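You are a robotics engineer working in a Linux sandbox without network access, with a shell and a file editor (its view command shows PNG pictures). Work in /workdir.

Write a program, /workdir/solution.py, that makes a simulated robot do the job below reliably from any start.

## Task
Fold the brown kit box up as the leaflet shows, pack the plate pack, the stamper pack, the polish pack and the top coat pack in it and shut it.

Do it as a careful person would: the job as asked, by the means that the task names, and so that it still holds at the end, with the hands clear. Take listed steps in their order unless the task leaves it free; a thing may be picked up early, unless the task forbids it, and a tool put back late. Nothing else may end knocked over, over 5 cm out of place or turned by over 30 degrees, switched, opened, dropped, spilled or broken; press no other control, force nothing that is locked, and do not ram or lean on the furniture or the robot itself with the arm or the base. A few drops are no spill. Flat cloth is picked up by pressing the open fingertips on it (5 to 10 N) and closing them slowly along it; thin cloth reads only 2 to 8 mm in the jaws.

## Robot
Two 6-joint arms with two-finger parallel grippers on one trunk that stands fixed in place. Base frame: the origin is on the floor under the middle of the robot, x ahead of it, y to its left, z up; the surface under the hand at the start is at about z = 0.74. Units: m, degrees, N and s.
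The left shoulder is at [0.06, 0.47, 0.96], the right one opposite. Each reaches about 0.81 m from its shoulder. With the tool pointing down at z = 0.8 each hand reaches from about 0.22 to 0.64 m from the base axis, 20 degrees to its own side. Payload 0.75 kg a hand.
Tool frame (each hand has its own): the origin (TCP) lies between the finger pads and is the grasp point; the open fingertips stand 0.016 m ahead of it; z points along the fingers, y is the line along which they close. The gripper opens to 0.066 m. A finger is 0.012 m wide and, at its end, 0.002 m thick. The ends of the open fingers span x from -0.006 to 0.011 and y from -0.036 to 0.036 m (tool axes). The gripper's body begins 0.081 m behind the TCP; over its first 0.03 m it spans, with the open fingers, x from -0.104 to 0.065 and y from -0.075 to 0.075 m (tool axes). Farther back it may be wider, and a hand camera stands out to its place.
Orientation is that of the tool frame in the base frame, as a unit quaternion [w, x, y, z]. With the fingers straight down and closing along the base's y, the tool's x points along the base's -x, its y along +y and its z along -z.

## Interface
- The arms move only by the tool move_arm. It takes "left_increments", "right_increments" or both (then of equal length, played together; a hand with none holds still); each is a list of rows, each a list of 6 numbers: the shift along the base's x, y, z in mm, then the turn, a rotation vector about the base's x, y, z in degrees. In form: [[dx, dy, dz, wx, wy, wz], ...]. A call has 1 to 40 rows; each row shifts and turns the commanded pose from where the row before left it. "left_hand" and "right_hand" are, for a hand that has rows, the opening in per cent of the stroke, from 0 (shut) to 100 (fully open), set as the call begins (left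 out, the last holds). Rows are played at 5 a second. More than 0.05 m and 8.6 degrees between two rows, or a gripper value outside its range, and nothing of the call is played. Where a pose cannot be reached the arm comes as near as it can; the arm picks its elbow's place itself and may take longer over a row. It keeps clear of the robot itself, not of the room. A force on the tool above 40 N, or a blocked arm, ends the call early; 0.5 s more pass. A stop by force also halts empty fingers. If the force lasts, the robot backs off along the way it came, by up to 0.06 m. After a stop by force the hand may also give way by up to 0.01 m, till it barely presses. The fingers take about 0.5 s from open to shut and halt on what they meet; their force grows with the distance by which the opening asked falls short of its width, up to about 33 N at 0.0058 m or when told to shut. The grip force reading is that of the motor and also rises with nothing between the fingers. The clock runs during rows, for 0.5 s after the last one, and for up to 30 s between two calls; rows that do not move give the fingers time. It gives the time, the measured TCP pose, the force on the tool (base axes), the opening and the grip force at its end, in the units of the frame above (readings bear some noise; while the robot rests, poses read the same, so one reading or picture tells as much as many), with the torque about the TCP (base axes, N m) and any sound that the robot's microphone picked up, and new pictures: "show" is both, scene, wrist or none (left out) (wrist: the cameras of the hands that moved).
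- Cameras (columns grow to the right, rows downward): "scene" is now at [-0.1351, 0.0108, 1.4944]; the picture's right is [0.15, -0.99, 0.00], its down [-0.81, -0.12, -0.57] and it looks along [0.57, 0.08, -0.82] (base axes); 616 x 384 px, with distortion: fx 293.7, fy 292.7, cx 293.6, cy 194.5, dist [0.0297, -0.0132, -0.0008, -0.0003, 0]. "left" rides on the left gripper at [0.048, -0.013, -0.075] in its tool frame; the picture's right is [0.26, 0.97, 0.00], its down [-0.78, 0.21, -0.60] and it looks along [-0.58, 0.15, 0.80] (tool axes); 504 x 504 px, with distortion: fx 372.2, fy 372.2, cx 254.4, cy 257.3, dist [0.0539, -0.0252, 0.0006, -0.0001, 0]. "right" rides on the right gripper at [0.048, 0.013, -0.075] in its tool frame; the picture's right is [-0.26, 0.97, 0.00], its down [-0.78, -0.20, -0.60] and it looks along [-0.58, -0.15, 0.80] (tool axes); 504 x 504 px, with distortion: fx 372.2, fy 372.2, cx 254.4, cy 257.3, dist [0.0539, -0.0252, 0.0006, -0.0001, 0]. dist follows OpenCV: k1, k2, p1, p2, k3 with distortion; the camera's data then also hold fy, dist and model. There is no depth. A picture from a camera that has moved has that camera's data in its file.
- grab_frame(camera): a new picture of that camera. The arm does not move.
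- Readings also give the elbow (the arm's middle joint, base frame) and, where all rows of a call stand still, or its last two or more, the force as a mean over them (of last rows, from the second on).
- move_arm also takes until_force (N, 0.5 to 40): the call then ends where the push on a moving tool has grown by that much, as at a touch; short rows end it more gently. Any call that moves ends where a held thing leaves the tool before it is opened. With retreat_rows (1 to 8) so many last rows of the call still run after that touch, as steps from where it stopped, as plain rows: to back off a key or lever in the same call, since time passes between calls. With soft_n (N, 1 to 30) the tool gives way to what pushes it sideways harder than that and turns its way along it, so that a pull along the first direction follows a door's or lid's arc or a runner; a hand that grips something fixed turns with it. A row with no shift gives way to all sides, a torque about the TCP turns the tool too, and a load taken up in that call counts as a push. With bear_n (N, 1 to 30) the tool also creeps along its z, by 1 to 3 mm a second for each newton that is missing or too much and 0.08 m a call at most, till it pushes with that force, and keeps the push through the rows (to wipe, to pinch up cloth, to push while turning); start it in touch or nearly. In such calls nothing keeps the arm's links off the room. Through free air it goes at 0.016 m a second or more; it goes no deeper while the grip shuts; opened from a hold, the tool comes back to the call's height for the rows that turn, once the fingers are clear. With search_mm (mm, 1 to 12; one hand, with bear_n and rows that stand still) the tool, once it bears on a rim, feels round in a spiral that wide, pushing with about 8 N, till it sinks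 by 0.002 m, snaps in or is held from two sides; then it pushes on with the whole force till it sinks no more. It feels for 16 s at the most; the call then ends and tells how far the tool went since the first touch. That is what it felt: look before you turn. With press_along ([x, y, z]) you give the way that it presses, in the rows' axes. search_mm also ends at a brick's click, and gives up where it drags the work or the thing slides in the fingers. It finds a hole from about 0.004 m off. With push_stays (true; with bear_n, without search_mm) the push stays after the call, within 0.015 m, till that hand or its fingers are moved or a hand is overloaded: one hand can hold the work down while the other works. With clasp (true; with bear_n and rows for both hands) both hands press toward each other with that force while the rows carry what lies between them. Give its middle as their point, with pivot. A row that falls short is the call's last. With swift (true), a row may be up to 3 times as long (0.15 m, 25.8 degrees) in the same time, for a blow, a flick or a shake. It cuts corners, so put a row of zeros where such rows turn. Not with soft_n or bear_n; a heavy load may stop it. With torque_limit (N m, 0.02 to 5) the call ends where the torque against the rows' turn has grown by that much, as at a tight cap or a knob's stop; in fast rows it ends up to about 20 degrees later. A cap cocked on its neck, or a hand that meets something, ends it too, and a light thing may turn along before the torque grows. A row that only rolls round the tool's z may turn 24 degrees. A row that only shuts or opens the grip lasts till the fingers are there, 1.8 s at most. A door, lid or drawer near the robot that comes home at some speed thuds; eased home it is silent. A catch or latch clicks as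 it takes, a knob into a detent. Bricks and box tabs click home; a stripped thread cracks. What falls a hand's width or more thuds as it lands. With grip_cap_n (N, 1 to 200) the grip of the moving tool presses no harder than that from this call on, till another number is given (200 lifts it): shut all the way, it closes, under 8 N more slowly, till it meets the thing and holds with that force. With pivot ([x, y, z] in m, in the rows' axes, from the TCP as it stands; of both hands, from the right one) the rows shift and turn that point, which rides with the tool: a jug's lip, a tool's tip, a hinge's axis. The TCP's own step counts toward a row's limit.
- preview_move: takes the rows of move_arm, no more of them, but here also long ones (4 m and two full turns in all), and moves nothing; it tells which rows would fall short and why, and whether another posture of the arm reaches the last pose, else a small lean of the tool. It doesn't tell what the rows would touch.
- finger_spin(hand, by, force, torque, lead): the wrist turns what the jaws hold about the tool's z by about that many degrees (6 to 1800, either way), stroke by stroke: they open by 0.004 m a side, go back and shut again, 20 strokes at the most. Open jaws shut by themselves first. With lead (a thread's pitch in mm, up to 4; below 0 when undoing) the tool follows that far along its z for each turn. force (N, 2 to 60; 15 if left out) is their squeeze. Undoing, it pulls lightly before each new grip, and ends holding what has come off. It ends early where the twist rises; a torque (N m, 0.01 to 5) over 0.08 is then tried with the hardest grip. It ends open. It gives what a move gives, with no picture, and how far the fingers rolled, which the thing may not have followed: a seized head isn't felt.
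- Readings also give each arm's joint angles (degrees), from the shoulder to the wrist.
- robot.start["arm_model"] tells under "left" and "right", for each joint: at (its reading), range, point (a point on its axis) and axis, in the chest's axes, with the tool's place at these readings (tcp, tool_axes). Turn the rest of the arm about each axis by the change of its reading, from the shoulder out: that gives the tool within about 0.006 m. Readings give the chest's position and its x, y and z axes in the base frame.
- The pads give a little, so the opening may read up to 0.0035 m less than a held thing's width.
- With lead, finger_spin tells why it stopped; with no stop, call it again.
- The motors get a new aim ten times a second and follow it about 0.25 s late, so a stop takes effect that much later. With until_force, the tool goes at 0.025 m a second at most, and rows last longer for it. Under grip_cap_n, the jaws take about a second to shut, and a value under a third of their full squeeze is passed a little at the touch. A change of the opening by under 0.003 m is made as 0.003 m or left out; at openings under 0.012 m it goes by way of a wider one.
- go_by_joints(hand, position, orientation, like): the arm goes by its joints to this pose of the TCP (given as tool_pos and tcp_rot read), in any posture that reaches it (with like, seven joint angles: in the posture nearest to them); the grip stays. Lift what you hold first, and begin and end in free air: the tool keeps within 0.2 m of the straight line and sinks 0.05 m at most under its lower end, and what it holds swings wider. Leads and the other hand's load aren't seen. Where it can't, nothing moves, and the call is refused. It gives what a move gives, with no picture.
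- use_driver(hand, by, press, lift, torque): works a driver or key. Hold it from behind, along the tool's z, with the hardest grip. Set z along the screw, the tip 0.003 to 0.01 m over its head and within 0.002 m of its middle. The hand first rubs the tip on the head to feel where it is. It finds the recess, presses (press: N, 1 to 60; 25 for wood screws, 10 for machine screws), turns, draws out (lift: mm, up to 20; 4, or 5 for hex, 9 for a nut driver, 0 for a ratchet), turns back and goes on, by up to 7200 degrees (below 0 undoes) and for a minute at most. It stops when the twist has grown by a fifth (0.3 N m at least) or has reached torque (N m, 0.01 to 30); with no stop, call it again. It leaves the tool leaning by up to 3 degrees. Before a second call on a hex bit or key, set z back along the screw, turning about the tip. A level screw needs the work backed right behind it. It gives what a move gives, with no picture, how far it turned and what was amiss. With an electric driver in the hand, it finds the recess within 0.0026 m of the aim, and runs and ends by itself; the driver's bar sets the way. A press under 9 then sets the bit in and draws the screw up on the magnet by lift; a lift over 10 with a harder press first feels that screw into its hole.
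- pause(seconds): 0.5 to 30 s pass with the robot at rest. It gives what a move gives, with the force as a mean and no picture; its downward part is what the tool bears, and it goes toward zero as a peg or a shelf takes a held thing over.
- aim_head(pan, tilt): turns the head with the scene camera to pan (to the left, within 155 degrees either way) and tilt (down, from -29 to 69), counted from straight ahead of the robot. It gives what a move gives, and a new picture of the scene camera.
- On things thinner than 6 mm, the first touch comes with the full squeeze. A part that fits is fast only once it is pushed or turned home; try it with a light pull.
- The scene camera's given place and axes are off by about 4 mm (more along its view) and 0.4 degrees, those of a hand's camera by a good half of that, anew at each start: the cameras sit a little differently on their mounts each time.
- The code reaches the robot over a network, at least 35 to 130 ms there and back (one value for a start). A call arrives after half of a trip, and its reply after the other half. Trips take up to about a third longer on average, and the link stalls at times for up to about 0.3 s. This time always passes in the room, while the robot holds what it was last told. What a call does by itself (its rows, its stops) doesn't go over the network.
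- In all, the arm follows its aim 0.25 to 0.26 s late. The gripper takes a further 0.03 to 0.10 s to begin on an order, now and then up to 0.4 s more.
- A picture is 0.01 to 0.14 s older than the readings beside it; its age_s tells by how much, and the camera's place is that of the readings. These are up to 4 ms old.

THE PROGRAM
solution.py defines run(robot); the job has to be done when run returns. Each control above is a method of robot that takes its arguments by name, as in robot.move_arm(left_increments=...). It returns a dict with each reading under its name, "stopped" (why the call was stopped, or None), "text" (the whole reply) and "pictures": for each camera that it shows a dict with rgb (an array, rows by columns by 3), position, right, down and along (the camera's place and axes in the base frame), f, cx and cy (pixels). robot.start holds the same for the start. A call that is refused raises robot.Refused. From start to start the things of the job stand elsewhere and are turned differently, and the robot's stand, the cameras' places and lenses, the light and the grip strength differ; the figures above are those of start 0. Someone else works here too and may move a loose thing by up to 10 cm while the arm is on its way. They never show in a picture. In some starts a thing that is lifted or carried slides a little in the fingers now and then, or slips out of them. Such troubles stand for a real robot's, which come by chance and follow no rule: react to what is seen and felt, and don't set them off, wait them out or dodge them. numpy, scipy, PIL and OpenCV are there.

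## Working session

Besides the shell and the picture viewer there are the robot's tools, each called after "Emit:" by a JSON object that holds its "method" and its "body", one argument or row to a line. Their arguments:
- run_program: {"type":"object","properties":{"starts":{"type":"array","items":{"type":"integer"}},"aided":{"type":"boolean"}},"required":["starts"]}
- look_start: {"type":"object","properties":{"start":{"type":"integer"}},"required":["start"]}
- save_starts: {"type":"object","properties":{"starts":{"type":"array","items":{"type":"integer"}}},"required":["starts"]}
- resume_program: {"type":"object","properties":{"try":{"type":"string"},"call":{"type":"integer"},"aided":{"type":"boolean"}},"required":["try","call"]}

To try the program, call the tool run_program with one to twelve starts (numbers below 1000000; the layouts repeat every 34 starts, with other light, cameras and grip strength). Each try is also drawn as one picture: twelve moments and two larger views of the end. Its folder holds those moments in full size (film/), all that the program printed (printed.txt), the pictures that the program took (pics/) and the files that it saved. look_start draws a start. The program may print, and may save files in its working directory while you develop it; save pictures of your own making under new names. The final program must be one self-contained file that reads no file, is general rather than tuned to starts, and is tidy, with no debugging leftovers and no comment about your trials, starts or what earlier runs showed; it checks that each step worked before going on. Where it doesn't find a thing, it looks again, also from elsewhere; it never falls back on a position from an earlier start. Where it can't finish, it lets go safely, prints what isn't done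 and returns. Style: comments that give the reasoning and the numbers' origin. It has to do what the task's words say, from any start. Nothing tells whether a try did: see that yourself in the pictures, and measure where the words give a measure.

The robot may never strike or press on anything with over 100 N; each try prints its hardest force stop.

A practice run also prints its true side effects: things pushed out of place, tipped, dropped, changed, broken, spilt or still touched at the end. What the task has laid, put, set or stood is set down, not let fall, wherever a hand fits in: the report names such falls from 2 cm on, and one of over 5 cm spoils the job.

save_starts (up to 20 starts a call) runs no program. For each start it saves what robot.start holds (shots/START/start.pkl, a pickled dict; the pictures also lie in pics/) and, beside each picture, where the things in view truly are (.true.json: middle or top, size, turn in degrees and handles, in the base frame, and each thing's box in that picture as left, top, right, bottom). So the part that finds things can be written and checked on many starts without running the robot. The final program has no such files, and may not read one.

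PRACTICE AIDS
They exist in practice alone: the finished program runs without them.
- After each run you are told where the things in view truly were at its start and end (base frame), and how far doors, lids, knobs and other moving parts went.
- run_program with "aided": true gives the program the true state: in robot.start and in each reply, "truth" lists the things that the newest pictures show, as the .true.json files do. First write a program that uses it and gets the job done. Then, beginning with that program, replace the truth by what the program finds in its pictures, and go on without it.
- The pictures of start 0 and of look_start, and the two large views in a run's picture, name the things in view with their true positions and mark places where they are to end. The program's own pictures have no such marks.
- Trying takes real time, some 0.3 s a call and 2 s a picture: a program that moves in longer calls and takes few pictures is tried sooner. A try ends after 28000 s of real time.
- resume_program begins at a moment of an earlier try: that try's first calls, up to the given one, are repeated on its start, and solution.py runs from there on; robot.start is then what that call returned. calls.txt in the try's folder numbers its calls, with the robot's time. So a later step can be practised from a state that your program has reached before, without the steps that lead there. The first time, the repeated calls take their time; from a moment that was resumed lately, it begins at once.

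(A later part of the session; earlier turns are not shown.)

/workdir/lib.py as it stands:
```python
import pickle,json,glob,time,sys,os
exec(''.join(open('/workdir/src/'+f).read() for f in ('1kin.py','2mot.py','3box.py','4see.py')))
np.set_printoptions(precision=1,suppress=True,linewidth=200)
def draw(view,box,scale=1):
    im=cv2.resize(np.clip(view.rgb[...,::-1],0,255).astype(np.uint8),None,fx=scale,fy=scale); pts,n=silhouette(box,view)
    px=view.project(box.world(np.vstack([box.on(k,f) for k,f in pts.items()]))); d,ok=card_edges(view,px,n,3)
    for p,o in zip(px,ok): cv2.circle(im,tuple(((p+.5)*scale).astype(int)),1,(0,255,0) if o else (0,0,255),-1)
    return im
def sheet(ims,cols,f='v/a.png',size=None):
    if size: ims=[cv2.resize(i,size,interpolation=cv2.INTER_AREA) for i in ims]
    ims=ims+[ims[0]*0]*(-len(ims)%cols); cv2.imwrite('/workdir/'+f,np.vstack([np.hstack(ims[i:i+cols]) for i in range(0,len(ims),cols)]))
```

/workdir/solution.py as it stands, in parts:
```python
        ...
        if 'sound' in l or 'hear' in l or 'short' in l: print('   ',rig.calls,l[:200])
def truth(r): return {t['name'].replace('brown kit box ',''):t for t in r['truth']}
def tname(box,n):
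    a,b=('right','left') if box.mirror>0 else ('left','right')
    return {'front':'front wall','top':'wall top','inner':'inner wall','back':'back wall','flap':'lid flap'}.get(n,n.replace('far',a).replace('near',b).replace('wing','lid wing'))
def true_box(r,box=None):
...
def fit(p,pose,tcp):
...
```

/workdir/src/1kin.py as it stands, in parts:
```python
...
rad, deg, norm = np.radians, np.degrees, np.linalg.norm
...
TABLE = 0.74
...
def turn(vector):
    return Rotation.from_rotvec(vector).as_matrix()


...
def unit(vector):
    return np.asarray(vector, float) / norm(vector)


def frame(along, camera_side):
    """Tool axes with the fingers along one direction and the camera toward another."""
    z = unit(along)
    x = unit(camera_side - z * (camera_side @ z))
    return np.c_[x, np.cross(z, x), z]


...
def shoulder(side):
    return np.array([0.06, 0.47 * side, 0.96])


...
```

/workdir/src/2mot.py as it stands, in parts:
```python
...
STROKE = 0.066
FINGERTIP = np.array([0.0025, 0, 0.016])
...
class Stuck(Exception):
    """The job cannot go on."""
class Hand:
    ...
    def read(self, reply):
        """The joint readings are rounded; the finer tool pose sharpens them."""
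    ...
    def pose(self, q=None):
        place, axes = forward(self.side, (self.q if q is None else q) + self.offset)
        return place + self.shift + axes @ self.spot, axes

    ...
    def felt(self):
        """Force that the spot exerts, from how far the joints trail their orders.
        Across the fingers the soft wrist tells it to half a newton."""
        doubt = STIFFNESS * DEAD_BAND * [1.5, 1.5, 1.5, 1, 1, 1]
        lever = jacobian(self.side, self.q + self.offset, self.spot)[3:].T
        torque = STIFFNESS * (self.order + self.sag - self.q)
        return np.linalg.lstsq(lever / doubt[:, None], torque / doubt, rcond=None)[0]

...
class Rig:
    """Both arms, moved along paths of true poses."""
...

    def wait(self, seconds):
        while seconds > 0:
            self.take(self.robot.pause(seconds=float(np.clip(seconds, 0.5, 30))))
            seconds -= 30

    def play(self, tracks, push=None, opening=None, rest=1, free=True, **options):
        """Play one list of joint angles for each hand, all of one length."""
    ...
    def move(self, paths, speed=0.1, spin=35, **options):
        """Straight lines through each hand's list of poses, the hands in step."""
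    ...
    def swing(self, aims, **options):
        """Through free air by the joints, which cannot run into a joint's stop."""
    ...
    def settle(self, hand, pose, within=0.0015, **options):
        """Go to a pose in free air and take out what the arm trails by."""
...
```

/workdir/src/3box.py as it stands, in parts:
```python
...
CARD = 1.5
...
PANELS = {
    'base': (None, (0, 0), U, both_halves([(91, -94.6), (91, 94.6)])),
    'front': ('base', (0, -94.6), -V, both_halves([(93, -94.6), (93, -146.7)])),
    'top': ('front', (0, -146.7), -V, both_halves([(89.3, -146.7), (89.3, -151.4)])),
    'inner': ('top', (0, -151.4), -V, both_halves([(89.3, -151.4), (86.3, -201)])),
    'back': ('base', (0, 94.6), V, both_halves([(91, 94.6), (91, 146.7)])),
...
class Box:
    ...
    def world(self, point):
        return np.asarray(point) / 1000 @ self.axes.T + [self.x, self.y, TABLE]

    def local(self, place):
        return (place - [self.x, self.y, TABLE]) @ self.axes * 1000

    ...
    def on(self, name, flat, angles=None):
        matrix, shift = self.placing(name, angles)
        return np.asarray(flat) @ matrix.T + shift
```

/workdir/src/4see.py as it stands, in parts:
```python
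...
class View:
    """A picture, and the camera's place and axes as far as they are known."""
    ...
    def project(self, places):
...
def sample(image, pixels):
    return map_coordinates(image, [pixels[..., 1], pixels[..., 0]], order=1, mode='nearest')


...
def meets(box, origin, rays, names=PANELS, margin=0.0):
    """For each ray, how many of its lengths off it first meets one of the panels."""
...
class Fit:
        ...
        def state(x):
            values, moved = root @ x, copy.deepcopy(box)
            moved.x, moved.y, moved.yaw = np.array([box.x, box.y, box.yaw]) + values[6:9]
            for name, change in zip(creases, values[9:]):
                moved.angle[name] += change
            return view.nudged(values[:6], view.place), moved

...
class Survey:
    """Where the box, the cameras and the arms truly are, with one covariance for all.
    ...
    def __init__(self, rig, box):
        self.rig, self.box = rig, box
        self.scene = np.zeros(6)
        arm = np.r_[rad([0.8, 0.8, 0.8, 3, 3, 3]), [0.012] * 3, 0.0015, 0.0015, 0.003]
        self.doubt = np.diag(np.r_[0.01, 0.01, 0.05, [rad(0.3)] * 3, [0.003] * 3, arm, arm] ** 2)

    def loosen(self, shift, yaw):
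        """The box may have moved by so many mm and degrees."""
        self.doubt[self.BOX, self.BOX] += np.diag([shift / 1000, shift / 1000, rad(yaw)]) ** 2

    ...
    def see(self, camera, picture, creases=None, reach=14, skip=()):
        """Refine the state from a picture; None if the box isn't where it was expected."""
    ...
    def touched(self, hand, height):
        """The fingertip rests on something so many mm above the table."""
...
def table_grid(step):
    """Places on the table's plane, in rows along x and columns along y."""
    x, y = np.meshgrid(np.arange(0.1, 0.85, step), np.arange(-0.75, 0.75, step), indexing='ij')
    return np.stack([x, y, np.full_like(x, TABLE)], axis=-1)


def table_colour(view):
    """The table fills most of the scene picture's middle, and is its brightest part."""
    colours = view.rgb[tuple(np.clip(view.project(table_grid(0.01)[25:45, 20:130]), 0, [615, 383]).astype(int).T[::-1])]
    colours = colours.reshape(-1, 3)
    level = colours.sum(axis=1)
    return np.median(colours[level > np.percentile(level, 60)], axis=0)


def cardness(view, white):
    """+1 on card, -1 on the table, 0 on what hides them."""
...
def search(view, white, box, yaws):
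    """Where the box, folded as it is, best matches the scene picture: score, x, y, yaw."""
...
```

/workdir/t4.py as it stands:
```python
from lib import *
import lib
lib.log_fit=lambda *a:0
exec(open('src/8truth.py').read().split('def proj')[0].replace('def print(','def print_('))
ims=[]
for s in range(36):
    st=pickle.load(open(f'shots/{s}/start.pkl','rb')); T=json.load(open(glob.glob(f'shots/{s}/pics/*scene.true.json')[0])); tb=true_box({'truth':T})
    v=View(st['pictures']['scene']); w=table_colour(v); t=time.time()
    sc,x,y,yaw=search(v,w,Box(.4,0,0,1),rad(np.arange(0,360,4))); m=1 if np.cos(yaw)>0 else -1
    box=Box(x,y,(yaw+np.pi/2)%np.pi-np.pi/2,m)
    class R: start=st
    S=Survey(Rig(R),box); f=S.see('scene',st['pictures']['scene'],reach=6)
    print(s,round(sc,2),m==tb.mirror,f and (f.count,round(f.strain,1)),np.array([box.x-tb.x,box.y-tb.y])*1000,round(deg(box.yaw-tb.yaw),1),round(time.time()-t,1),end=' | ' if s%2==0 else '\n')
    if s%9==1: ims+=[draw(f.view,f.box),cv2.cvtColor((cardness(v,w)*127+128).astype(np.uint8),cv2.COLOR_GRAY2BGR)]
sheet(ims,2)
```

```bash
cd /workdir && ls shots/0/pics | head -20; sed -i "s/tb=true_box({'truth':T})/T=T if isinstance(T,list) else T['things']; tb=true_box({'truth':T})/" t4.py; python3 t4.py
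```

```text
000_left.json
000_left.png
000_left.true.json
000_right.json
000_right.png
000_right.true.json
000_scene.json
000_scene.png
000_scene.true.json
0 0.8 True (282, np.float64(0.9)) [3.79 8.32] -0.4 0.8 | 1 0.87 True (385, np.float64(2.2)) [4.89 0.18] -0.1 0.8
2 0.81 True (326, np.float64(1.0)) [13.61 -1.73] 0.1 0.8 | 3 0.84 True (333, np.float64(1.6)) [11.04 -6.49] -0.2 0.8
4 0.86 True (378, np.float64(1.4)) [9.71 0.18] 0.0 0.8 | 5 0.8 True (318, np.float64(1.5)) [0.82 1.73] 0.1 0.6
6 0.9 True (370, np.float64(0.6)) [10.36 -3.83] -0.4 0.7 | 7 0.75 True (263, np.float64(1.4)) [4.54 1.97] -0.4 0.8
8 0.82 True (330, np.float64(1.9)) [7.99 3.15] -0.2 0.8 | 9 0.89 True (384, np.float64(2.2)) [6.57 1.39] 0.1 0.8
10 0.88 True (365, np.float64(1.5)) [ 5.84 -0.11] 0.1 0.8 | 11 0.77 True (286, np.float64(1.7)) [16.61  5.54] 0.5 0.8
12 0.84 True (367, np.float64(1.7)) [2.17 3.35] -0.1 0.8 | 13 0.86 True (339, np.float64(1.5)) [6.35 3.7 ] 0.1 0.8
14 0.82 True (331, np.float64(1.2)) [8.21 5.34] -0.5 0.8 | 15 0.93 True (397, np.float64(0.5)) [13.94  8.66] 0.5 0.8
16 0.78 True (307, np.float64(2.0)) [10.16  0.74] 0.2 0.8 | 17 0.82 True (331, np.float64(2.2)) [15.08 -5.89] 0.2 0.8
18 0.89 True (377, np.float64(1.1)) [ 6.87 -0.29] 0.5 0.8 | 19 0.81 True (298, np.float64(1.0)) [3.79 3.41] 0.8 0.8
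20 0.94 True (414, np.float64(0.9)) [ 3.79 -1.35] -0.1 0.8 | 21 0.9 True (380, np.float64(1.1)) [6.48 3.1 ] -0.2 0.8
22 0.81 True (299, np.float64(1.1)) [7.89 1.1 ] -0.1 0.8 | 23 0.79 True (307, np.float64(1.7)) [11.83  1.33] -0.4 0.8
24 0.89 True (400, np.float64(1.1)) [ 7.79 -0.91] -0.4 0.8 | 25 0.93 True (403, np.float64(1.3)) [ 8.35 -4.48] 0.0 0.8
26 0.86 True (350, np.float64(0.8)) [ 5.81 -2.82] 0.6 0.8 | 27 0.81 True (332, np.float64(1.7)) [ 9.12 -1.66] 0.2 0.8
28 0.85 True (363, np.float64(1.4)) [ 0.76 -2.52] 0.1 0.8 | 29 0.92 True (385, np.float64(1.2)) [4.94 1.8 ] -0.1 0.8
30 0.79 True (291, np.float64(1.4)) [ 0.48 -0.73] -0.4 0.9 | 31 0.89 True (389, np.float64(0.9)) [ 3.08 -6.65] -0.6 0.9
32 0.75 True (268, np.float64(1.0)) [13.71 -5.53] 0.4 0.9 | 33 0.86 True (365, np.float64(1.2)) [5.93 7.2 ] 0.1 0.8
34 0.8 True (283, np.float64(1.0)) [8.3  0.57] -0.2 0.9 | 35 0.89 True (369, np.float64(1.3)) [ 6.28 11.07] 0.3 0.8
```

```bash
cd /workdir && sed -i 's/\[rad(0.3)\] \* 3, \[0.003\] \* 3, arm/[rad(0.45)] * 3, [0.004] * 3, arm/' src/4see.py && cp src/8truth.py src/old8truth.py && cat > src/8truth.py <<'EOF'

import pickle, builtins, time
np.set_printoptions(precision=1,suppress=True,linewidth=200)
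def print(*a): builtins.print(*a,file=open("out.txt","a"))
TRUE={}
def log_reply(rig,r):
    for l in r['text'].split('\n'):
        if 'sound' in l or 'hear' in l or 'short' in l: print('   ',rig.calls,l[:160])
    log_truth(r)
def log_truth(r):
    if r.get('truth'): TRUE.update({t['name'].replace('brown kit box ',''):t for t in r['truth']}); TRUE['seen']={t['name'].replace('brown kit box ','') for t in r['truth']}
def tname(box,n):
    a,b=('right','left') if box.mirror>0 else ('left','right')
    return {'front':'front wall','top':'wall top','inner':'inner wall','back':'back wall','flap':'lid flap'}.get(n,n.replace('far',a).replace('near',b).replace('wing','lid wing'))
def true_angle(box,n): return TRUE.get(tname(box,n),{}).get('now',0)
def short(n): return ''.join(w[0] for w in n.split()) if ' ' in n else n
def log_fit(s,camera,fit):
    if fit.count<30 or fit.strain>4.5: print('   ',s.rig.calls,'fit',camera,fit.count,round(fit.share,2),'strain',round(fit.strain,1))
def note(job,tag):
    box=job.box; b=TRUE.get('brown kit box'); o=''
    if b: o=f"{b['centre'][0]*1000:.0f} {b['centre'][1]*1000:.0f} {(b['yaw']+90)%180-90:.0f}"+(f" t{b['tilt']}" if b['tilt'] else '')
    print(job.rig.calls,f"{job.rig.reply['clock']:.0f}s",tag,' '.join(f"{short(n)}={a:.0f}"+(f"/{true_angle(box,n):.0f}" if b and abs(a-true_angle(box,n))>2.5 else '')+('' if tname(box,n) in TRUE.get('seen',()) or not b else '?') for n,a in box.angle.items() if max(abs(a),abs(true_angle(box,n)))>1.5),f'| {box.x*1000:.0f} {box.y*1000:.0f} {deg(box.yaw):.1f} /',o)
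def save(job,tag):
    job.rig.wait(.5); note(job,'SAVE '+tag); r=job.rig.robot; rep=job.rig.reply; job.rig.robot=job.rig.reply=None
    def plain(o):
        if isinstance(o,Hand): return ('H',o.name)
        return o
    d=dict(job={k:v for k,v in job.__dict__.items() if k not in('rig','box','survey','F','L')},box=job.box.__dict__,calls=job.rig.calls,hands={n:h.__dict__ for n,h in job.rig.hands.items()},survey={k:v for k,v in job.survey.__dict__.items() if k not in('rig','box')},true=TRUE)
    pickle.dump(d,open(tag+'.pkl','wb')); job.rig.robot,job.rig.reply=r,rep
def load(robot,blob):
    import base64,zlib
    d=pickle.loads(zlib.decompress(base64.b64decode(blob))); job=Job.__new__(Job); job.__dict__.update(d['job']); TRUE.update(d['true'])
    job.rig=Rig(robot); job.rig.reply=robot.start; job.rig.calls=d['calls']; job.box=Box(0,0,0,1); job.box.__dict__.update(d['box'])
    for n,h in d['hands'].items(): job.rig.hands[n].__dict__.update(h)
    job.survey=Survey(job.rig,job.box); job.survey.__dict__.update(d['survey'])
    job.F,job.L=(job.rig.hands[n] for n in (('left','right') if job.box.mirror<0 else ('right','left')))
    return job
EOF
cat > b.sh <<'EOF'
# sh b.sh main.py [state.pkl]
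cat src/1kin.py src/2mot.py src/3box.py src/4see.py src/5hand.py src/6fold.py src/7pack.py src/8truth.py $1 > solution.py
if [ -n "$2" ]; then python3 -c "
import pickle,base64,zlib,sys
b=open('$2','rb').read(); print('BLOB=',base64.b64encode(zlib.compress(b)),file=open('solution.py','a')); print('resume at call',pickle.loads(b)['calls'])"; fi
python3 -m py_compile solution.py
EOF
cat > o.sh <<'EOF'
n=$(ls runs | tail -1 | cut -c1-3); for d in runs/${n}_*; do echo "== $d"; tail -${1:-200} $d/out.txt; tail -3 $d/printed.txt | cut -c1-200; done
EOF
touch src/7pack.py
python3 - <<'EOF'
s=open('/workdir/src/2mot.py').read()
s=s.replace('''    def wait(self, seconds):''','''    def picture(self, camera):
        self.calls += 1
        reply = self.robot.grab_frame(camera=camera)
        log_truth(reply)
        return reply['pictures'][camera]

    def wait(self, seconds):''')
open('/workdir/src/2mot.py','w').write(s)
EOF
cat > src/5hand.py <<'EOF'
# ---------------------------------------------------------------- handling the blank
DOWN = frame(-Z, -U)


def leaning(toward, lean, aside=np.zeros(3), slant=0):
    """Fingers down, their tips leading by `lean` degrees one way and `slant` another."""
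    along = toward * np.sin(rad(lean)) - Z * np.cos(rad(lean))
    return along * np.cos(rad(slant)) + aside * np.sin(rad(slant))


def reaching(hand, *places):
    """Axes that lean outward just enough to reach these places, the camera toward the arm."""
    away = [(place - shoulder(hand.side)) * [1, 1, 0] for place in places]
    heading = unit(sum(map(unit, away)))
    lean = np.arcsin(np.clip((max(map(norm, away)) - 0.5) / 0.216, 0, 0.7))
    return frame(leaning(heading, deg(lean)), -heading)


class Work:
    """Looking at the box and the basic ways of touching it."""

    def __init__(self, robot):
        self.rig = Rig(robot)
        self.park(*self.rig.hands.values())
        picture = self.rig.picture('scene')
        view = View(picture)
        self.white = table_colour(view)
        score, x, y, yaw = search(view, self.white, Box(0.4, 0, 0, 1), rad(np.arange(0, 360, 4)))
        if score < 0.55:
            raise Stuck('the flat box is not in sight')
        self.box = Box(x, y, (yaw + np.pi / 2) % np.pi - np.pi / 2, 1 if np.cos(yaw) > 0 else -1)
        self.survey = Survey(self.rig, self.box)
        self.survey.see('scene', picture, reach=6)
        names = ('left', 'right') if self.box.mirror < 0 else ('right', 'left')
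        self.F, self.L = (self.rig.hands[name] for name in names)

    def park(self, *hands):
        self.rig.swing({hand: (np.array([0.3, 0.42 * hand.side, 0.95]), DOWN) for hand in hands},
                       opening={hand: STROKE for hand in hands})

    def calibrate(self):
        """Views of the blank from three sides tell each arm's offsets."""
        for hand in (self.F, self.L):
            for x, y, z, heading, lean in ((0.33, 0.22, 0.92, 25, 10), (0.4, 0.2, 0.88, 85, 0),
                                           (0.47, 0.14, 0.87, 140, 10)):
                axes = turn(Z * -hand.side * rad(heading)) @ turn(V * rad(lean)) @ DOWN
                self.rig.swing({hand: (np.array([x, y * hand.side, z]), axes)}, rest=2)
                self.look(hand, reach=60)
            self.park(hand)

    def find_table_edge(self):
        view = self.survey.view('scene', self.rig.picture('scene'))[0]
        grid = table_grid(0.004)[:, 75:300]
        table = sample(cardness(view, self.white), view.project(grid)) < -0.5
        # The edge runs along y; things on it only hide the table, so most columns tell it.
        runs = cv2.erode(table.astype(np.uint8), np.ones((5, 1)), anchor=(0, 0))
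        self.edge = np.percentile(grid[runs.argmax(axis=0), 0, 0][runs.any(axis=0)], 30)

    def look(self, hand=None, creases=None, reach=14, skip=()):
        camera = hand.name if hand else 'scene'
        return self.survey.see(camera, self.rig.picture(camera), creases, reach if hand else min(reach, 6), skip)

    def measure(self, name, angles, hand=None):
        """A crease's angle: the one of those given whose outline best matches the picture, refined."""
        camera = hand.name if hand else 'scene'
        picture = self.rig.picture(camera)
        view = self.survey.view(camera, picture)[0]
        moving = [other for other in PANELS if hangs_on(other, name)]
        pixels = np.mgrid[2:view.level.shape[1]:2 + 3 * bool(hand), 2:view.level.shape[0]:2 + 3 * bool(hand)]
        pixels = pixels.reshape(2, -1).T.astype(float)
        rays, seen = view.rays(pixels), sample(cardness(view, self.white), pixels)
        to_crease = self.box.world(self.box.on(name, np.r_[PANELS[name][1], 0])) - view.place
        keep = (seen != 0) & (norm(np.cross(rays, to_crease), axis=1) < 0.3 * norm(rays, axis=1))
        rays, seen = rays[keep], seen[keep]
        keep = np.isinf(meets(self.box, view.place, rays, [other for other in PANELS if other not in moving]))
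        scores = []
        for self.box.angle[name] in angles:
            scores.append(seen[keep] @ np.isfinite(meets(self.box, view.place, rays[keep], moving)))
        self.box.angle[name] = float(angles[int(np.argmax(scores))])
        self.survey.see(camera, picture, {name: 4.0}, 14 if hand else 6)
        note(self, 'measured ' + name)
        return self.box.angle[name]

    def tip(self, hand):
        return self.box.local(hand.pose()[0])

    def use(self, hand, gap=0.0, toward=None, axes=None):
        """Give paths for the middle of the fingertips, or for the finger on one side."""
        hand.spot = FINGERTIP
        if toward is not None:
            hand.spot = FINGERTIP + V * np.sign(axes[:, 1] @ self.box.axes @ toward) * (gap / 2 + 0.001)

    def approach(self, hand, pose, gap, height=130):
        here, axes = hand.pose(hand.goal)
        z = TABLE + height / 1000
        if here[2] < z - 0.005:
            self.rig.move({hand: [(np.r_[here[:2], z], axes)]}, speed=0.15, rest=0)
        self.rig.swing({hand: (np.r_[pose[0][:2], max(z, pose[0][2])], pose[1])}, opening={hand: gap})
        self.rig.settle(hand, pose, speed=0.15)

    def land(self, hand, pose, height):
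        """Lower the fingertip on something so many mm thick, which also tells the arm's height."""
        for depth in (4, 8, 12):
            self.rig.move({hand: [(np.r_[pose[0][:2], TABLE + (height - depth) / 1000], pose[1])]},
                          speed=0.03, free=False)
            if hand.pose()[0][2] - hand.pose(hand.goal)[0][2] > 0.0025:
                off = self.tip(hand)[2] - height
                self.survey.touched(hand, height)
                if abs(off) > 2.5: print('    landed', hand.name, round(off, 1))
                return self.tip(hand)[2]
        raise Stuck('the %s hand found nothing to rest on' % hand.name)

    def press(self, hand, place, axes, force, height=130):
        """Hold the card down with the shut fingers."""
        self.use(hand)
        self.approach(hand, (place + 0.02 * Z, axes), 0, height)
        floor = self.land(hand, (place, axes), CARD)
        self.rig.move({hand: [(place + Z * (floor - 1) / 1000, axes)]}, free=False, push={hand: -force * Z})

    def brace(self, hand, force):
        self.rig.play({hand: [hand.goal]}, free=False, rest=0, push={hand: self.box.axes @ force + Z * hand.push[2]})

    def lift(self, *hands, height=130):
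        poses = {hand: hand.pose(hand.goal) for hand in hands}
        self.rig.move({hand: [(place + 0.012 * Z, axes)] for hand, (place, axes) in poses.items()},
                      speed=0.04, free=False, rest=0)
        self.rig.move({hand: [(np.r_[place[:2], TABLE + height / 1000], axes)]
                       for hand, (place, axes) in poses.items()}, speed=0.15)

    def slide(self, hands, x, y, yaw):
        """Slide the box under the fingers that press on it; the table holds with a fifth of their force."""
        box, paths, push = self.box, {}, {}
        start = np.array([box.x, box.y, box.yaw])
        for hand in hands:
            place, axes = hand.pose(hand.goal)
            paths[hand] = [(Box(*way, box.mirror).world(box.local(place)), axes)
                           for way in np.linspace(start, [x, y, yaw], 6)[1:]]
            push[hand] = hand.push[2] * (Z - 0.2 * unit(paths[hand][-1][0] - place + 1e-6))
        self.rig.move(paths, speed=0.06, free=False, push=push, rest=2)
        self.rig.play({hand: [hand.goal] for hand in hands}, free=False, rest=0,
                      push={hand: hand.push[2] * Z for hand in hands})
        box.x, box.y, box.yaw = x, y, yaw
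        self.find_box()

    def find_box(self):
        picture = self.rig.picture('scene')
        view, box = self.survey.view('scene', picture)[0], self.box
        score, x, y, yaw = search(view, self.white, box, box.yaw + rad(np.arange(-30, 31, 3)))
        box.x, box.y, box.yaw = x, y, yaw
        self.survey.loosen(6, 3)
        self.survey.see('scene', picture, reach=6)
        note(self, 'found %.2f' % score)

    def drag(self, x, y, yaw):
        goal = Box(x, y, yaw, self.box.mirror)
        for hand, point in ((self.F, (0, -120, 0)), (self.L, (0, 220, 0))):
            place = self.box.world(point)
            self.press(hand, place, reaching(hand, place, goal.world(point)), 10)
        self.slide((self.F, self.L), x, y, yaw)
        self.lift(self.F, self.L)

    def pry(self, hand, holder, name, edge, inward, aside, slant, camera_side):
        """Lift a flat panel's edge by friction, with the pad of the finger that stands outside it."""
        box, rig = self.box, self.rig
        edge = np.r_[edge, 0.0]

        def at(depth, z, lean):
            along = leaning(inward, lean, aside, slant)
            x = np.cross(inward * np.cos(rad(lean)) + Z * np.sin(rad(lean)), along)
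            return box.pose(edge + inward * depth + Z * z, along, x * np.sign(x @ camera_side))

        def steered(force):
            return hand.push + 0.8 * (box.axes @ inward * force - hand.felt()) * [1, 1, 0]

        def meet(lean, force):
            rig.settle(hand, at(-10, 14, lean), within=0.002)
            floor = self.land(hand, at(-10, 0, lean), 0)
            rig.move({hand: [at(-10, floor - 1, lean), at(-1, floor - 1, lean)]}, speed=0.03, free=False,
                     push={hand: box.axes @ inward * force})
            for _ in range(3):
                if norm(steered(force) - hand.push) < 0.4:
                    break
                rig.play({hand: [hand.goal]}, free=False, rest=0, push={hand: steered(force)})
            return floor

        self.use(hand, STROKE, -inward, at(0, 0, 8)[1])
        self.approach(hand, at(-10, 60, 8), STROKE)
        self.survey.loosen(1.5, 0.5)
        self.look(hand)
        self.brace(holder, -2 * inward)
        for attempt in range(6):
            floor = meet(8, 2); o=f'  pry {name} {self.tip(hand)}'
            for z in range(1, 14):
                rig.move({hand: [at(-1, floor + z, 8)]}, free=False, rest=0, push={hand: steered(2)})
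                if self.tip(hand)[2] > floor + 1.8:
                    break
            o+=f' {z} {self.tip(hand)}'
            rig.move({hand: [at(-9, floor + z, 8)]}, free=False)
            floor = meet(15, 2.5); o+=f' | {self.tip(hand)}'
            rig.move({hand: [at(z * z / 104 - 1, floor + z, 15 + z * 0.3) for z in (6, 12, 18)]},
                     speed=0.03, free=False, push={hand: hand.push})
            print(o, self.tip(hand))
            self.survey.loosen(1.5, 0.5)
            self.measure(name, np.arange(0, 36, 3), hand)
            if box.on(name, edge)[2] > 10:
                break
            rig.move({hand: [at(-10, floor + 18, 15)]}, free=False)
        else:
            raise Stuck('the %s would not lift' % name)
        self.brace(holder, 0 * inward)
        return at


EOF
cat >> src/3box.py <<'EOF'
def hangs_on(name, other):
    return name == other or (name is not None and hangs_on(PANELS[name][0], other))


EOF
cat > src/6fold.py <<'EOF'
class Job(Work):
    def side(self, end):
        sign, name, F = 1 if end == 'far' else -1, end + ' side', self.F
        at = self.pry(F, self.L, name, (sign * 143.2, -65), -sign * U, V, 25 if sign > 0 else 10, -V)

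        def arc(angle):
            c, s = np.cos(rad(angle)), np.sin(rad(angle))
            return at(52.2 - 36 * c - 2 * s, 36 * s - 2 * c, np.interp(angle, [60, 120], [20, 12]))

        self.rig.move({F: [arc(angle) for angle in np.linspace(25, 158, 8)]}, speed=0.08, free=False)
        self.rig.wait(9)
        self.rig.move({F: [arc(angle) for angle in np.linspace(158, 60, 6)]}, speed=0.1, free=False)
        self.lift(F)
        self.measure(name, np.arange(0, 110, 5))

    def ear(self, hand, end, wall, along, camera_side, most=150, hold=0):
        s = 1 if end=='far' else -1; t = -1 if wall=='front' else 1; name=f'{end} {wall} ear'; box=self.box
        arc = lambda a: box.pose(np.array([s*91,t*92.1,30])+36*np.array([-s*np.sin(rad(a)),t*np.cos(rad(a)),0])+9*np.array([s*np.cos(rad(a)),t*np.sin(rad(a)),0]), along, camera_side)
        self.use(hand); self.approach(hand, arc(-25), 0, height=90)
        self.rig.move({hand:[arc(a) for a in np.linspace(-10,most,9)]}, speed=.08, free=False); self.rig.wait(hold); self.rig.picture('scene'); note(self,'held')
        self.rig.move({hand:[arc(a) for a in np.linspace(most,40,5)]}, speed=.1, free=False); self.lift(hand); self.measure(name,np.arange(0,110,5))
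EOF
cat > src/9a.py <<'EOF'
def run(robot):
    job=Job(robot); rig=job.rig; F,L=job.F,job.L; box=job.box
    note(job,'start'); job.calibrate(); job.find_table_edge(); note(job,f'edge {job.edge:.3f}')
    job.drag(max(.415,job.edge+.17),.10*F.side,0)
    p=box.world((-30,75,0)); job.press(L,p,reaching(L,p),28)
    job.side('near')
    job.slide((L,),max(.37,job.edge+.08),box.y,box.yaw)
    job.side('far')
    save(job,'sides')
    job.ear(F,'far','front',-Z,unit([-.3,-1,0]))
    job.ear(F,'near','front',-Z,unit([-.3,-1,0]))
    save(job,'ears')
EOF
sh b.sh src/9a.py
```

```text
(no output)
```

Emit:
{"method": "run_program", "body": {
  "starts": [16,15],
  "aided": true
}}

```text
start 16: the program ran to its end; ended at 173 s after 120 calls; force stops 0; side effects: kit box is still touched; picture: runs/022_start16/film.png
truly, at the start (base frame, m): brown kit box middle [0.387, 0.099, 0.741], turned 175.0 degrees; plate pack middle [0.609, -0.363, 0.749], turned -63.0 degrees; brown kit box inside top [0.387, 0.098, 0.742], turned 175.0 degrees; stamper pack middle [0.349, -0.435, 0.753], turned 3.0 degrees; polish pack middle [0.396, 0.381, 0.753], turned 74.0 degrees; top coat pack middle [0.642, 0.427, 0.753], turned -33.0 degrees; brown kit box lid middle [0.366, -0.138, 0.741], turned to 0.0 degrees (shut 90.0, open 0.0); brown kit box left lid wing middle [0.474, -0.151, 0.741], turned to 0.0 degrees (shut 90.0, open 0.0); brown kit box lid flap middle [0.356, -0.25, 0.741], turned to 0.0 degrees (shut 90.0, open 0.0); brown kit box right lid wing middle [0.258, -0.132, 0.741], turned to 0.0 degrees (shut 90.0, open 0.0); brown kit box back wall middle [0.376, -0.021, 0.741], turned to -0.0 degrees (shut 90.0, open 0.0); brown kit box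 front wall middle [0.398, 0.219, 0.741], turned to -0.0 degrees (shut 90.0, open 0.0); brown kit box wall top middle [0.4, 0.248, 0.741], turned to -0.0 degrees (shut 90.0, open 0.0); brown kit box left back ear middle [0.493, -0.031, 0.741], turned to 0.0 degrees (shut 90.0, open 0.0); brown kit box right front ear middle [0.282, 0.23, 0.741], turned to -0.0 degrees (shut 90.0, open 0.0); brown kit box inner wall middle [0.403, 0.275, 0.741], turned to -0.0 degrees (shut 90.0, open 0.0)
truly, at the end (base frame, m): brown kit box middle [0.364, 0.094, 0.741], turned 178.0 degrees; plate pack middle [0.609, -0.363, 0.749], turned -63.0 degrees; brown kit box inside top [0.364, 0.093, 0.742], turned 178.0 degrees; stamper pack middle [0.349, -0.435, 0.753], turned 3.0 degrees; polish pack middle [0.396, 0.381, 0.753], turned 74.0 degrees; brown kit box back wall middle [0.36, -0.027, 0.741], turned to 0.0 degrees (shut 90.0, open 0.0); brown kit box right back ear middle [0.244, -0.023, 0.741], turned to 0.8 degrees (shut 90.0, open 0.0); brown kit box right side middle [0.247, 0.097, 0.741], turned to 0.1 degrees (shut 90.0, open 0.0); brown kit box left back ear middle [0.459, -0.029, 0.766], turned to 0.1 degrees (shut 90.0, open 0.0); brown kit box left side middle [0.462, 0.091, 0.766], turned to 73.4 degrees (shut 90.0, open 0.0); brown kit box front wall middle [0.367, 0.215, 0.741], turned to -0.0 degrees (shut 90.0, open 0.0); brown kit box wall top middle [0.368, 0.243, 0.741], turned to 0.2 degrees (shut 90.0, open 0.0); brown kit box right front ear middle [0.25, 0.219, 0.741], turned to 0.1 degrees (shut 90.0, open 0.0); brown kit box inner wall middle [0.369, 0.271, 0.742], turned to 1.2 degrees (shut 90.0, open 0.0); brown kit box lid middle [0.357, -0.144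, 0.741], turned to -0.0 degrees (shut 90.0, open 0.0); brown kit box right lid wing middle [0.249, -0.144, 0.741], turned to 0.1 degrees (shut 90.0, open 0.0)
truly, parts that move: brown kit box lid turns from 90 (shut) to 0 (open) degrees: 0 at the start, -0.1 to 0 on the way, -0 at the end; brown kit box left lid wing turns from 90 (shut) to 0 (open) degrees: 0 at the start, 0 to 0 on the way, 0 at the end; brown kit box lid flap turns from 90 (shut) to 0 (open) degrees: 0 at the start, 0 to 0 on the way, 0 at the end; brown kit box right lid wing turns from 90 (shut) to 0 (open) degrees: 0 at the start, 0 to 0.1 on the way, 0.1 at the end; brown kit box back wall turns from 90 (shut) to 0 (open) degrees: -0 at the start, -0 to 0.1 on the way, 0 at the end; brown kit box front wall turns from 90 (shut) to 0 (open) degrees: -0 at the start, -0 to 0.2 on the way, -0 at the end; brown kit box wall top turns from 90 (shut) to 0 (open) degrees: -0 at the start, -0 to 0.4 on the way, 0.2 at the end; brown kit box left back ear turns from 90 (shut) to 0 (open) degrees: 0 at the start, 0 to 0.1 on the way, 0.1 at the end

start 15: the program ran to its end; ended at 178 s after 124 calls; force stops 0; side effects: kit box is still touched; picture: runs/022_start15/film.png
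truly, at the start (base frame, m): brown kit box middle [0.408, 0.076, 0.741], turned 167.0 degrees; plate pack middle [0.306, -0.399, 0.749], turned 59.0 degrees; brown kit box inside top [0.408, 0.075, 0.742], turned 167.0 degrees; stamper pack middle [0.585, -0.385, 0.753], turned 132.0 degrees; polish pack middle [0.364, 0.331, 0.753], turned -15.0 degrees; top coat pack middle [0.498, 0.377, 0.753], turned 152.0 degrees; brown kit box right side middle [0.294, 0.102, 0.741], turned to 0.0 degrees (shut 90.0, open 0.0); brown kit box right front ear middle [0.322, 0.221, 0.741], turned to -0.0 degrees (shut 90.0, open 0.0); brown kit box front wall middle [0.436, 0.194, 0.741], turned to -0.0 degrees (shut 90.0, open 0.0); brown kit box wall top middle [0.442, 0.222, 0.741], turned to -0.0 degrees (shut 90.0, open 0.0); brown kit box right back ear middle [0.268, -0.015, 0.741], turned to 0.0 degrees (shut 90.0, open 0.0); brown kit box inner wall middle [0.448, 0.249, 0.741], turned to -0.0 degrees (shut 90.0, open 0.0); brown kit box right lid wing middle [0.249, -0.135, 0.741], turned to 0.0 degrees (shut 90.0, open 0.0); brown kit box back wall middle [0.381, -0.041, 0.741], turned to -0.0 degrees (shut 90.0, open 0.0); brown kit box lid middle [0.355, -0.155, 0.741], turned to 0.0 degrees (shut 90.0, open 0.0); brown kit box left side middle [0.523, 0.05, 0.741], turned to 0.0 degrees (shut 90.0, open 0.0)
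truly, at the end (base frame, m): brown kit box middle [0.363, 0.087, 0.741], turned 178.0 degrees; plate pack middle [0.306, -0.399, 0.749], turned 59.0 degrees; brown kit box inside top [0.363, 0.086, 0.742], turned 178.0 degrees; stamper pack middle [0.585, -0.385, 0.753], turned 132.0 degrees; polish pack middle [0.364, 0.331, 0.753], turned -15.0 degrees; top coat pack middle [0.498, 0.377, 0.753], turned 152.0 degrees; brown kit box back wall middle [0.359, -0.034, 0.741], turned to 0.0 degrees (shut 90.0, open 0.0); brown kit box right back ear middle [0.242, -0.029, 0.741], turned to 0.1 degrees (shut 90.0, open 0.0); brown kit box right side middle [0.246, 0.091, 0.741], turned to 0.1 degrees (shut 90.0, open 0.0); brown kit box left back ear middle [0.476, -0.037, 0.743], turned to 0.1 degrees (shut 90.0, open 0.0); brown kit box right front ear middle [0.25, 0.212, 0.741], turned to 0.0 degrees (shut 90.0, open 0.0); brown kit box front wall middle [0.367, 0.207, 0.741], turned to 0.0 degrees (shut 90.0, open 0.0); brown kit box wall top middle [0.368, 0.236, 0.741], turned to 0.1 degrees (shut 90.0, open 0.0); brown kit box lid middle [0.355, -0.151, 0.741], turned to -0.0 degrees (shut 90.0, open 0.0); brown kit box inner wall middle [0.369, 0.264, 0.741], turned to -0.0 degrees (shut 90.0, open 0.0); brown kit box left side middle [0.48, 0.083, 0.743], turned to 4.7 degrees (shut 90.0, open 0.0)
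truly, parts that move: brown kit box right side turns from 90 (shut) to 0 (open) degrees: 0 at the start, 0 to 1.9 on the way, 0.1 at the end; brown kit box right front ear turns from 90 (shut) to 0 (open) degrees: -0 at the start, -0 to 0.1 on the way, 0 at the end; brown kit box front wall turns from 90 (shut) to 0 (open) degrees: -0 at the start, -0 to 0.1 on the way, 0 at the end; brown kit box wall top turns from 90 (shut) to 0 (open) degrees: -0 at the start, -0 to 0.2 on the way, 0.1 at the end; brown kit box right back ear turns from 90 (shut) to 0 (open) degrees: 0 at the start, 0 to 0.1 on the way, 0.1 at the end; brown kit box inner wall turns from 90 (shut) to 0 (open) degrees: -0 at the start, -0 to -0 on the way, -0 at the end; brown kit box right lid wing turns from 90 (shut) to 0 (open) degrees: 0 at the start, 0 to 0.1 on the way, 0.1 at the end; brown kit box back wall turns from 90 (shut) to 0 (open) degrees: -0 at the start, -0 to 0.1 on the way, 0 at the end
```

```bash
cd /workdir && sh o.sh
```

```text
== runs/022_start15
2 3s start  | 422 85 -12.6 / 408 76 -13
17 32s edge 0.232  | 420 82 -12.8 / 408 76 -13
32 52s found 0.81  | 418 103 -2.8 / 406 97 -3
    landed right 4.0
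  pry near side [-144.6  -65.4    0.8] 3 [-144.4  -64.8    2.7] | [-143.9  -66.7    0.9] [-128.9  -73.2   20.1]
58 84s measured near side ns=22/0 | 415 101 -3.7 / 405 90 -5
65 102s measured near side ns=4/0 | 414 97 -4.3 / 405 90 -5
68 105s found 0.61 ns=3/0 | 383 91 -5.0 / 372 85 -5
    landed left 2.8
  pry far side [142.3 -63.4   2.7] 7 [138.9 -66.4   5.1] | [138.2 -62.2   2.4] [133.3 -65.1  18. ]
98 136s measured far side fs=38/18 ns=3/0 | 383 91 -4.4 / 366 87 -3
105 154s measured far side fs=89/5 ns=3/0 | 383 91 -3.7 / 363 87 -2
106 155s SAVE sides fs=89/5 ns=3/0 | 383 91 -3.7 / 363 87 -2
111 162s held fs=89/5 ns=3/0 | 383 91 -3.7 / 363 87 -2
115 166s measured far front ear fs=88/5 ffe=10/0 ns=2 | 383 91 -3.4 / 363 87 -2
119 173s held fs=88/5? ffe=10/0 ns=2 | 383 91 -3.4 / 363 87 -2
123 177s measured near front ear fs=87/5 ffe=11/0? nfe=-2 | 382 90 -3.3 / 363 87 -2
124 178s SAVE ears fs=87/5 ffe=11/0? nfe=-2 | 382 90 -3.3 / 363 87 -2
== runs/022_start16
2 2s start  | 398 99 -4.8 / 387 99 -5
17 31s edge 0.264  | 399 97 -5.3 / 387 99 -5
    landed right -3.9
31 50s found 0.83  | 436 103 -2.7 / 424 106 -2
    landed right 4.8
  pry near side [-145.1  -64.     0.8] 3 [-144.4  -63.5    3.2] | [-136.2  -63.1    1.2] [-124.2  -66.2   25.4]
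59 83s measured near side ns=38/0 | 433 101 -3.9 / 425 96 -6
66 101s measured near side ns=11/0 | 430 96 -4.6 / 425 96 -6
69 105s found 0.54 ns=11/0 | 387 87 -6.6 / 376 90 -7
    landed left 2.6
  pry far side [143.3 -64.3   2.1] 8 [140.2 -67.3   4.6] | [140.6 -63.6   2.3] [137.4 -64.8  17.8]
94 131s measured far side fs=35/18 ns=11/0 | 387 86 -6.3 / 372 91 -5
101 149s measured far side fs=93/73 ns=11/0 | 388 88 -5.9 / 364 94 -2
102 150s SAVE sides fs=93/73 ns=11/0 | 388 88 -5.9 / 364 94 -2
107 157s held fs=93/111 ns=11/0 | 388 88 -5.9 / 364 94 -2
111 161s measured far front ear fs=93/73 ffe=10/1 ns=11/0 | 388 89 -5.6 / 364 94 -2
115 167s held fs=93/73 ffe=10/1 ns=11/0 | 388 89 -5.6 / 364 94 -2
119 171s measured near front ear fs=93/73 ffe=10/1? ns=11/0 | 388 89 -5.3 / 364 94 -2
120 173s SAVE ears fs=93/73 ffe=10/1? ns=11/0 | 388 89 -5.3 / 364 94 -2
```

```bash
cd /workdir && ls runs/022_start15/pics | grep png | tr '\n' ' '; python3 - <<'EOF'
import cv2,glob,numpy as np
d='runs/022_start15/pics/'
fs=sorted(glob.glob(d+'*.png'))
w=[f for f in fs if 'left' in f][-4:]; s=[f for f in fs if 'scene' in f]
top=np.hstack([cv2.resize(cv2.imread(f),(308,308)) for f in w])
bot=np.hstack([cv2.resize(cv2.imread(f)[90:282,160:468],(616,384)) for f in (s[5],s[6])])
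cv2.imwrite('v/a.png',np.vstack([top,bot])); print(w,s[5:7])
EOF
```

```text
000_left.png 000_right.png 000_scene.png 002_scene.png 004_left.png 007_left.png 009_left.png 013_right.png 016_right.png 018_right.png 021_scene.png 039_scene.png 052_left.png 070_left.png 078_scene.png 081_scene.png 087_left.png 115_left.png 124_scene.png 130_scene.png 134_scene.png 138_scene.png 142_scene.png ['runs/022_start15/pics/052_left.png', 'runs/022_start15/pics/070_left.png', 'runs/022_start15/pics/087_left.png', 'runs/022_start15/pics/115_left.png'] ['runs/022_start15/pics/081_scene.png', 'runs/022_start15/pics/124_scene.png']
```

View /workdir/v/a.png

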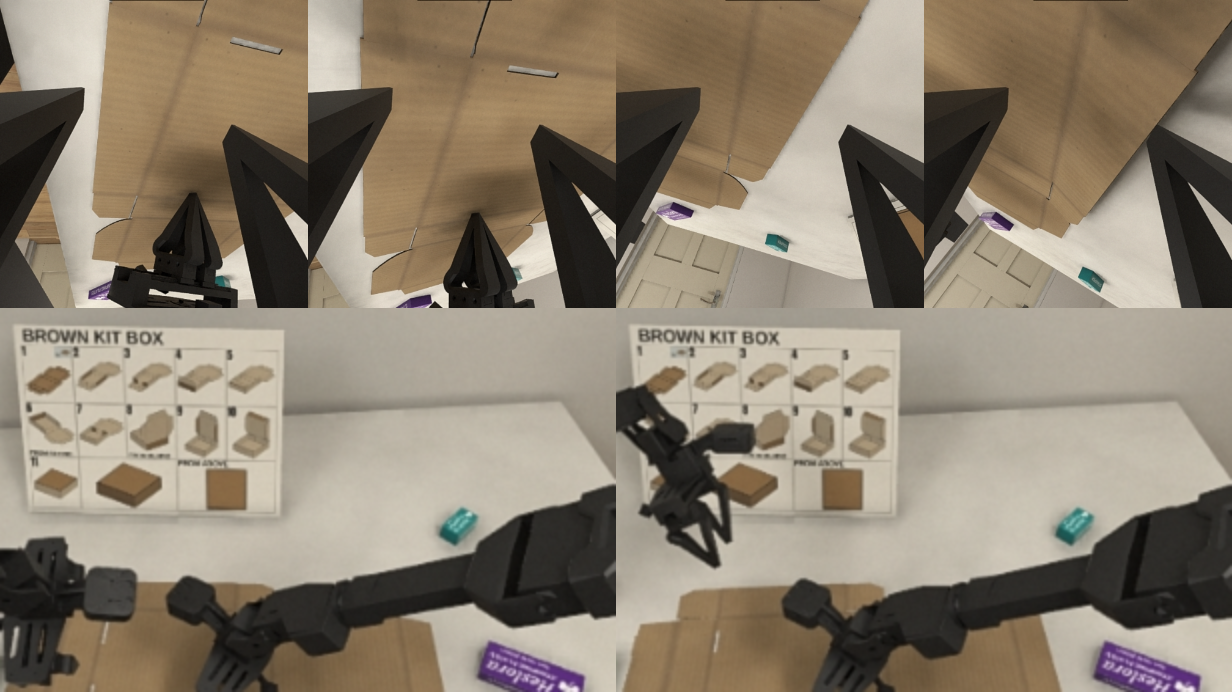

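```bash
cd /workdir && cat > src/9b.py <<'EOF'
def pinch(job, hand, name, edge, inward, aside, slant, camera_side, cap=5, N=14, most=26):
    box, rig = job.box, job.rig
    edge = np.r_[edge, 0.0]
    def at(depth, z, lean):
        along = leaning(inward, lean, aside, slant)
        x = np.cross(inward * np.cos(rad(lean)) + Z * np.sin(rad(lean)), along)
        return box.pose(edge + inward * depth + Z * z, along, x * np.sign(x @ camera_side))
    job.use(hand, STROKE, inward, at(0,0,0)[1])
    job.approach(hand, at(61,60,0), STROKE); job.survey.loosen(2,1); job.look(hand)
    rig.settle(hand, at(61,14,-3))
    floor=job.land(hand, at(61,0,-3), CARD)
    rig.move({hand:[at(61,floor-1,-3)]},free=False,push={hand:-N*Z})
    def tilt():
        a=hand.pose()[1]; y=a[:,1]*np.sign(a[:,1]@box.axes@inward); return round(deg(np.arcsin(y[2])),1)
    rig.move({hand:[at(61,floor-1,3)]},free=False,push={hand:-N*Z},spin=10); o=f'{name} tilt {tilt()} {job.tip(hand)}'
    rig.play({hand:[hand.goal]},free=False,push={hand:-N*Z},opening={hand:0},grip_cap_n=cap,rest=3); o+=f' gap {hand.gap*1000:.1f}'
    rig.move({hand:[at(61,floor-1,-1)]},free=False,push={hand:-N*Z},spin=3); o+=f' | {tilt()} {hand.gap*1000:.1f}'
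    rig.move({hand:[at(61,floor-1,-6)]},free=False,push={hand:-N*Z},spin=6); o+=f' | {tilt()} {hand.gap*1000:.1f}'
    rig.move({hand:[at(61,floor-1,-most)]},free=False,push={hand:-N*Z},spin=15,show='both'); o+=f' | {tilt()} {hand.gap*1000:.1f} {job.tip(hand)} F{rig.reply[hand.name+"_finger_force"]} ang {true_angle(box,name)}'
    rig.play({hand:[hand.goal]},free=False,push={hand:-N*Z},opening={hand:STROKE},grip_cap_n=200,rest=2)
    job.lift(hand); job.rig.picture('scene'); print(o,'rest',true_angle(box,name)); box.angle[name]=true_angle(box,name); note(job,'')
def run(robot):
    job=Job(robot); rig=job.rig; F,L=job.F,job.L; box=job.box
    job.calibrate(); job.find_table_edge(); job.drag(max(.415,job.edge+.17),.10*F.side,0); job.park(F,L); save(job,'dragged')
    for a in ((F,'near side',(-143.2,-40),U,V,10,-V),(F,'inner',(0,-201),V,U,10,-U),(F,'far side',(143.2,-65),-U,V,30,-V),(L,'near wing',(-130,260),U,-V,0,V),(L,'flap',(0,373),-V,U,0,-U),(L,'far wing',(130,280),-U,-V,20,V)):
        try: pinch(job,*a)
        except Stuck as e: print(a[1],e)
        job.park(a[0])
EOF
sh b.sh src/9b.py
```

```text
(no output)
```

Emit:
{"method": "run_program", "body": {
  "starts": [15],
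  "aided": true
}}

```text
start 15: the program ran to its end; ended at 255 s after 144 calls; force stops 0; side effects: none; picture: runs/023_start15/film.png
truly, at the start (base frame, m): brown kit box middle [0.408, 0.076, 0.741], turned 167.0 degrees; plate pack middle [0.306, -0.399, 0.749], turned 59.0 degrees; brown kit box inside top [0.408, 0.075, 0.742], turned 167.0 degrees; stamper pack middle [0.585, -0.385, 0.753], turned 132.0 degrees; polish pack middle [0.364, 0.331, 0.753], turned -15.0 degrees; top coat pack middle [0.498, 0.377, 0.753], turned 152.0 degrees; brown kit box right side middle [0.294, 0.102, 0.741], turned to 0.0 degrees (shut 90.0, open 0.0); brown kit box right front ear middle [0.322, 0.221, 0.741], turned to -0.0 degrees (shut 90.0, open 0.0); brown kit box front wall middle [0.436, 0.194, 0.741], turned to -0.0 degrees (shut 90.0, open 0.0); brown kit box wall top middle [0.442, 0.222, 0.741], turned to -0.0 degrees (shut 90.0, open 0.0); brown kit box right back ear middle [0.268, -0.015, 0.741], turned to 0.0 degrees (shut 90.0, open 0.0); brown kit box inner wall middle [0.448, 0.249, 0.741], turned to -0.0 degrees (shut 90.0, open 0.0); brown kit box right lid wing middle [0.249, -0.135, 0.741], turned to 0.0 degrees (shut 90.0, open 0.0); brown kit box back wall middle [0.381, -0.041, 0.741], turned to -0.0 degrees (shut 90.0, open 0.0); brown kit box lid middle [0.355, -0.155, 0.741], turned to 0.0 degrees (shut 90.0, open 0.0); brown kit box left side middle [0.523, 0.05, 0.741], turned to 0.0 degrees (shut 90.0, open 0.0)
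truly, at the end (base frame, m): brown kit box middle [0.409, 0.082, 0.741], turned 176.0 degrees; plate pack middle [0.306, -0.399, 0.749], turned 59.0 degrees; brown kit box inside top [0.409, 0.081, 0.742], turned 176.0 degrees; stamper pack middle [0.585, -0.385, 0.753], turned 132.0 degrees; polish pack middle [0.364, 0.331, 0.753], turned -15.0 degrees; top coat pack middle [0.498, 0.377, 0.753], turned 152.0 degrees; brown kit box lid flap middle [0.384, -0.267, 0.742], turned to 1.5 degrees (shut 90.0, open 0.0); brown kit box inner wall middle [0.422, 0.259, 0.741], turned to 0.2 degrees (shut 90.0, open 0.0); brown kit box right front ear middle [0.302, 0.212, 0.741], turned to 0.1 degrees (shut 90.0, open 0.0); brown kit box wall top middle [0.42, 0.231, 0.741], turned to -0.1 degrees (shut 90.0, open 0.0); brown kit box front wall middle [0.418, 0.203, 0.741], turned to -0.0 degrees (shut 90.0, open 0.0); brown kit box right lid wing middle [0.284, -0.151, 0.741], turned to 0.8 degrees (shut 90.0, open 0.0); brown kit box lid middle [0.392, -0.155, 0.741], turned to 0.0 degrees (shut 90.0, open 0.0); brown kit box left front ear middle [0.535, 0.195, 0.741], turned to -0.0 degrees (shut 90.0, open 0.0); brown kit box left lid wing middle [0.5, -0.167, 0.741], turned to 1.3 degrees (shut 90.0, open 0.0); brown kit box right side middle [0.293, 0.091, 0.741], turned to 0.1 degrees (shut 90.0, open 0.0)
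truly, parts that move: brown kit box right side turns from 90 (shut) to 0 (open) degrees: 0 at the start, 0 to 9 on the way, 0.1 at the end; brown kit box right front ear turns from 90 (shut) to 0 (open) degrees: -0 at the start, -0 to 0.1 on the way, 0.1 at the end; brown kit box front wall turns from 90 (shut) to 0 (open) degrees: -0 at the start, -0 to -0 on the way, -0 at the end; brown kit box wall top turns from 90 (shut) to 0 (open) degrees: -0 at the start, -0.2 to 0.2 on the way, -0.1 at the end; brown kit box right back ear turns from 90 (shut) to 0 (open) degrees: 0 at the start, 0 to 0.1 on the way, 0 at the end; brown kit box inner wall turns from 90 (shut) to 0 (open) degrees: -0 at the start, -0 to 8.5 on the way, 0.2 at the end; brown kit box right lid wing turns from 90 (shut) to 0 (open) degrees: 0 at the start, 0 to 5 on the way, 0.8 at the end; brown kit box back wall turns from 90 (shut) to 0 (open) degrees: -0 at the start, -0.1 to -0 on the way, -0 at the end
```

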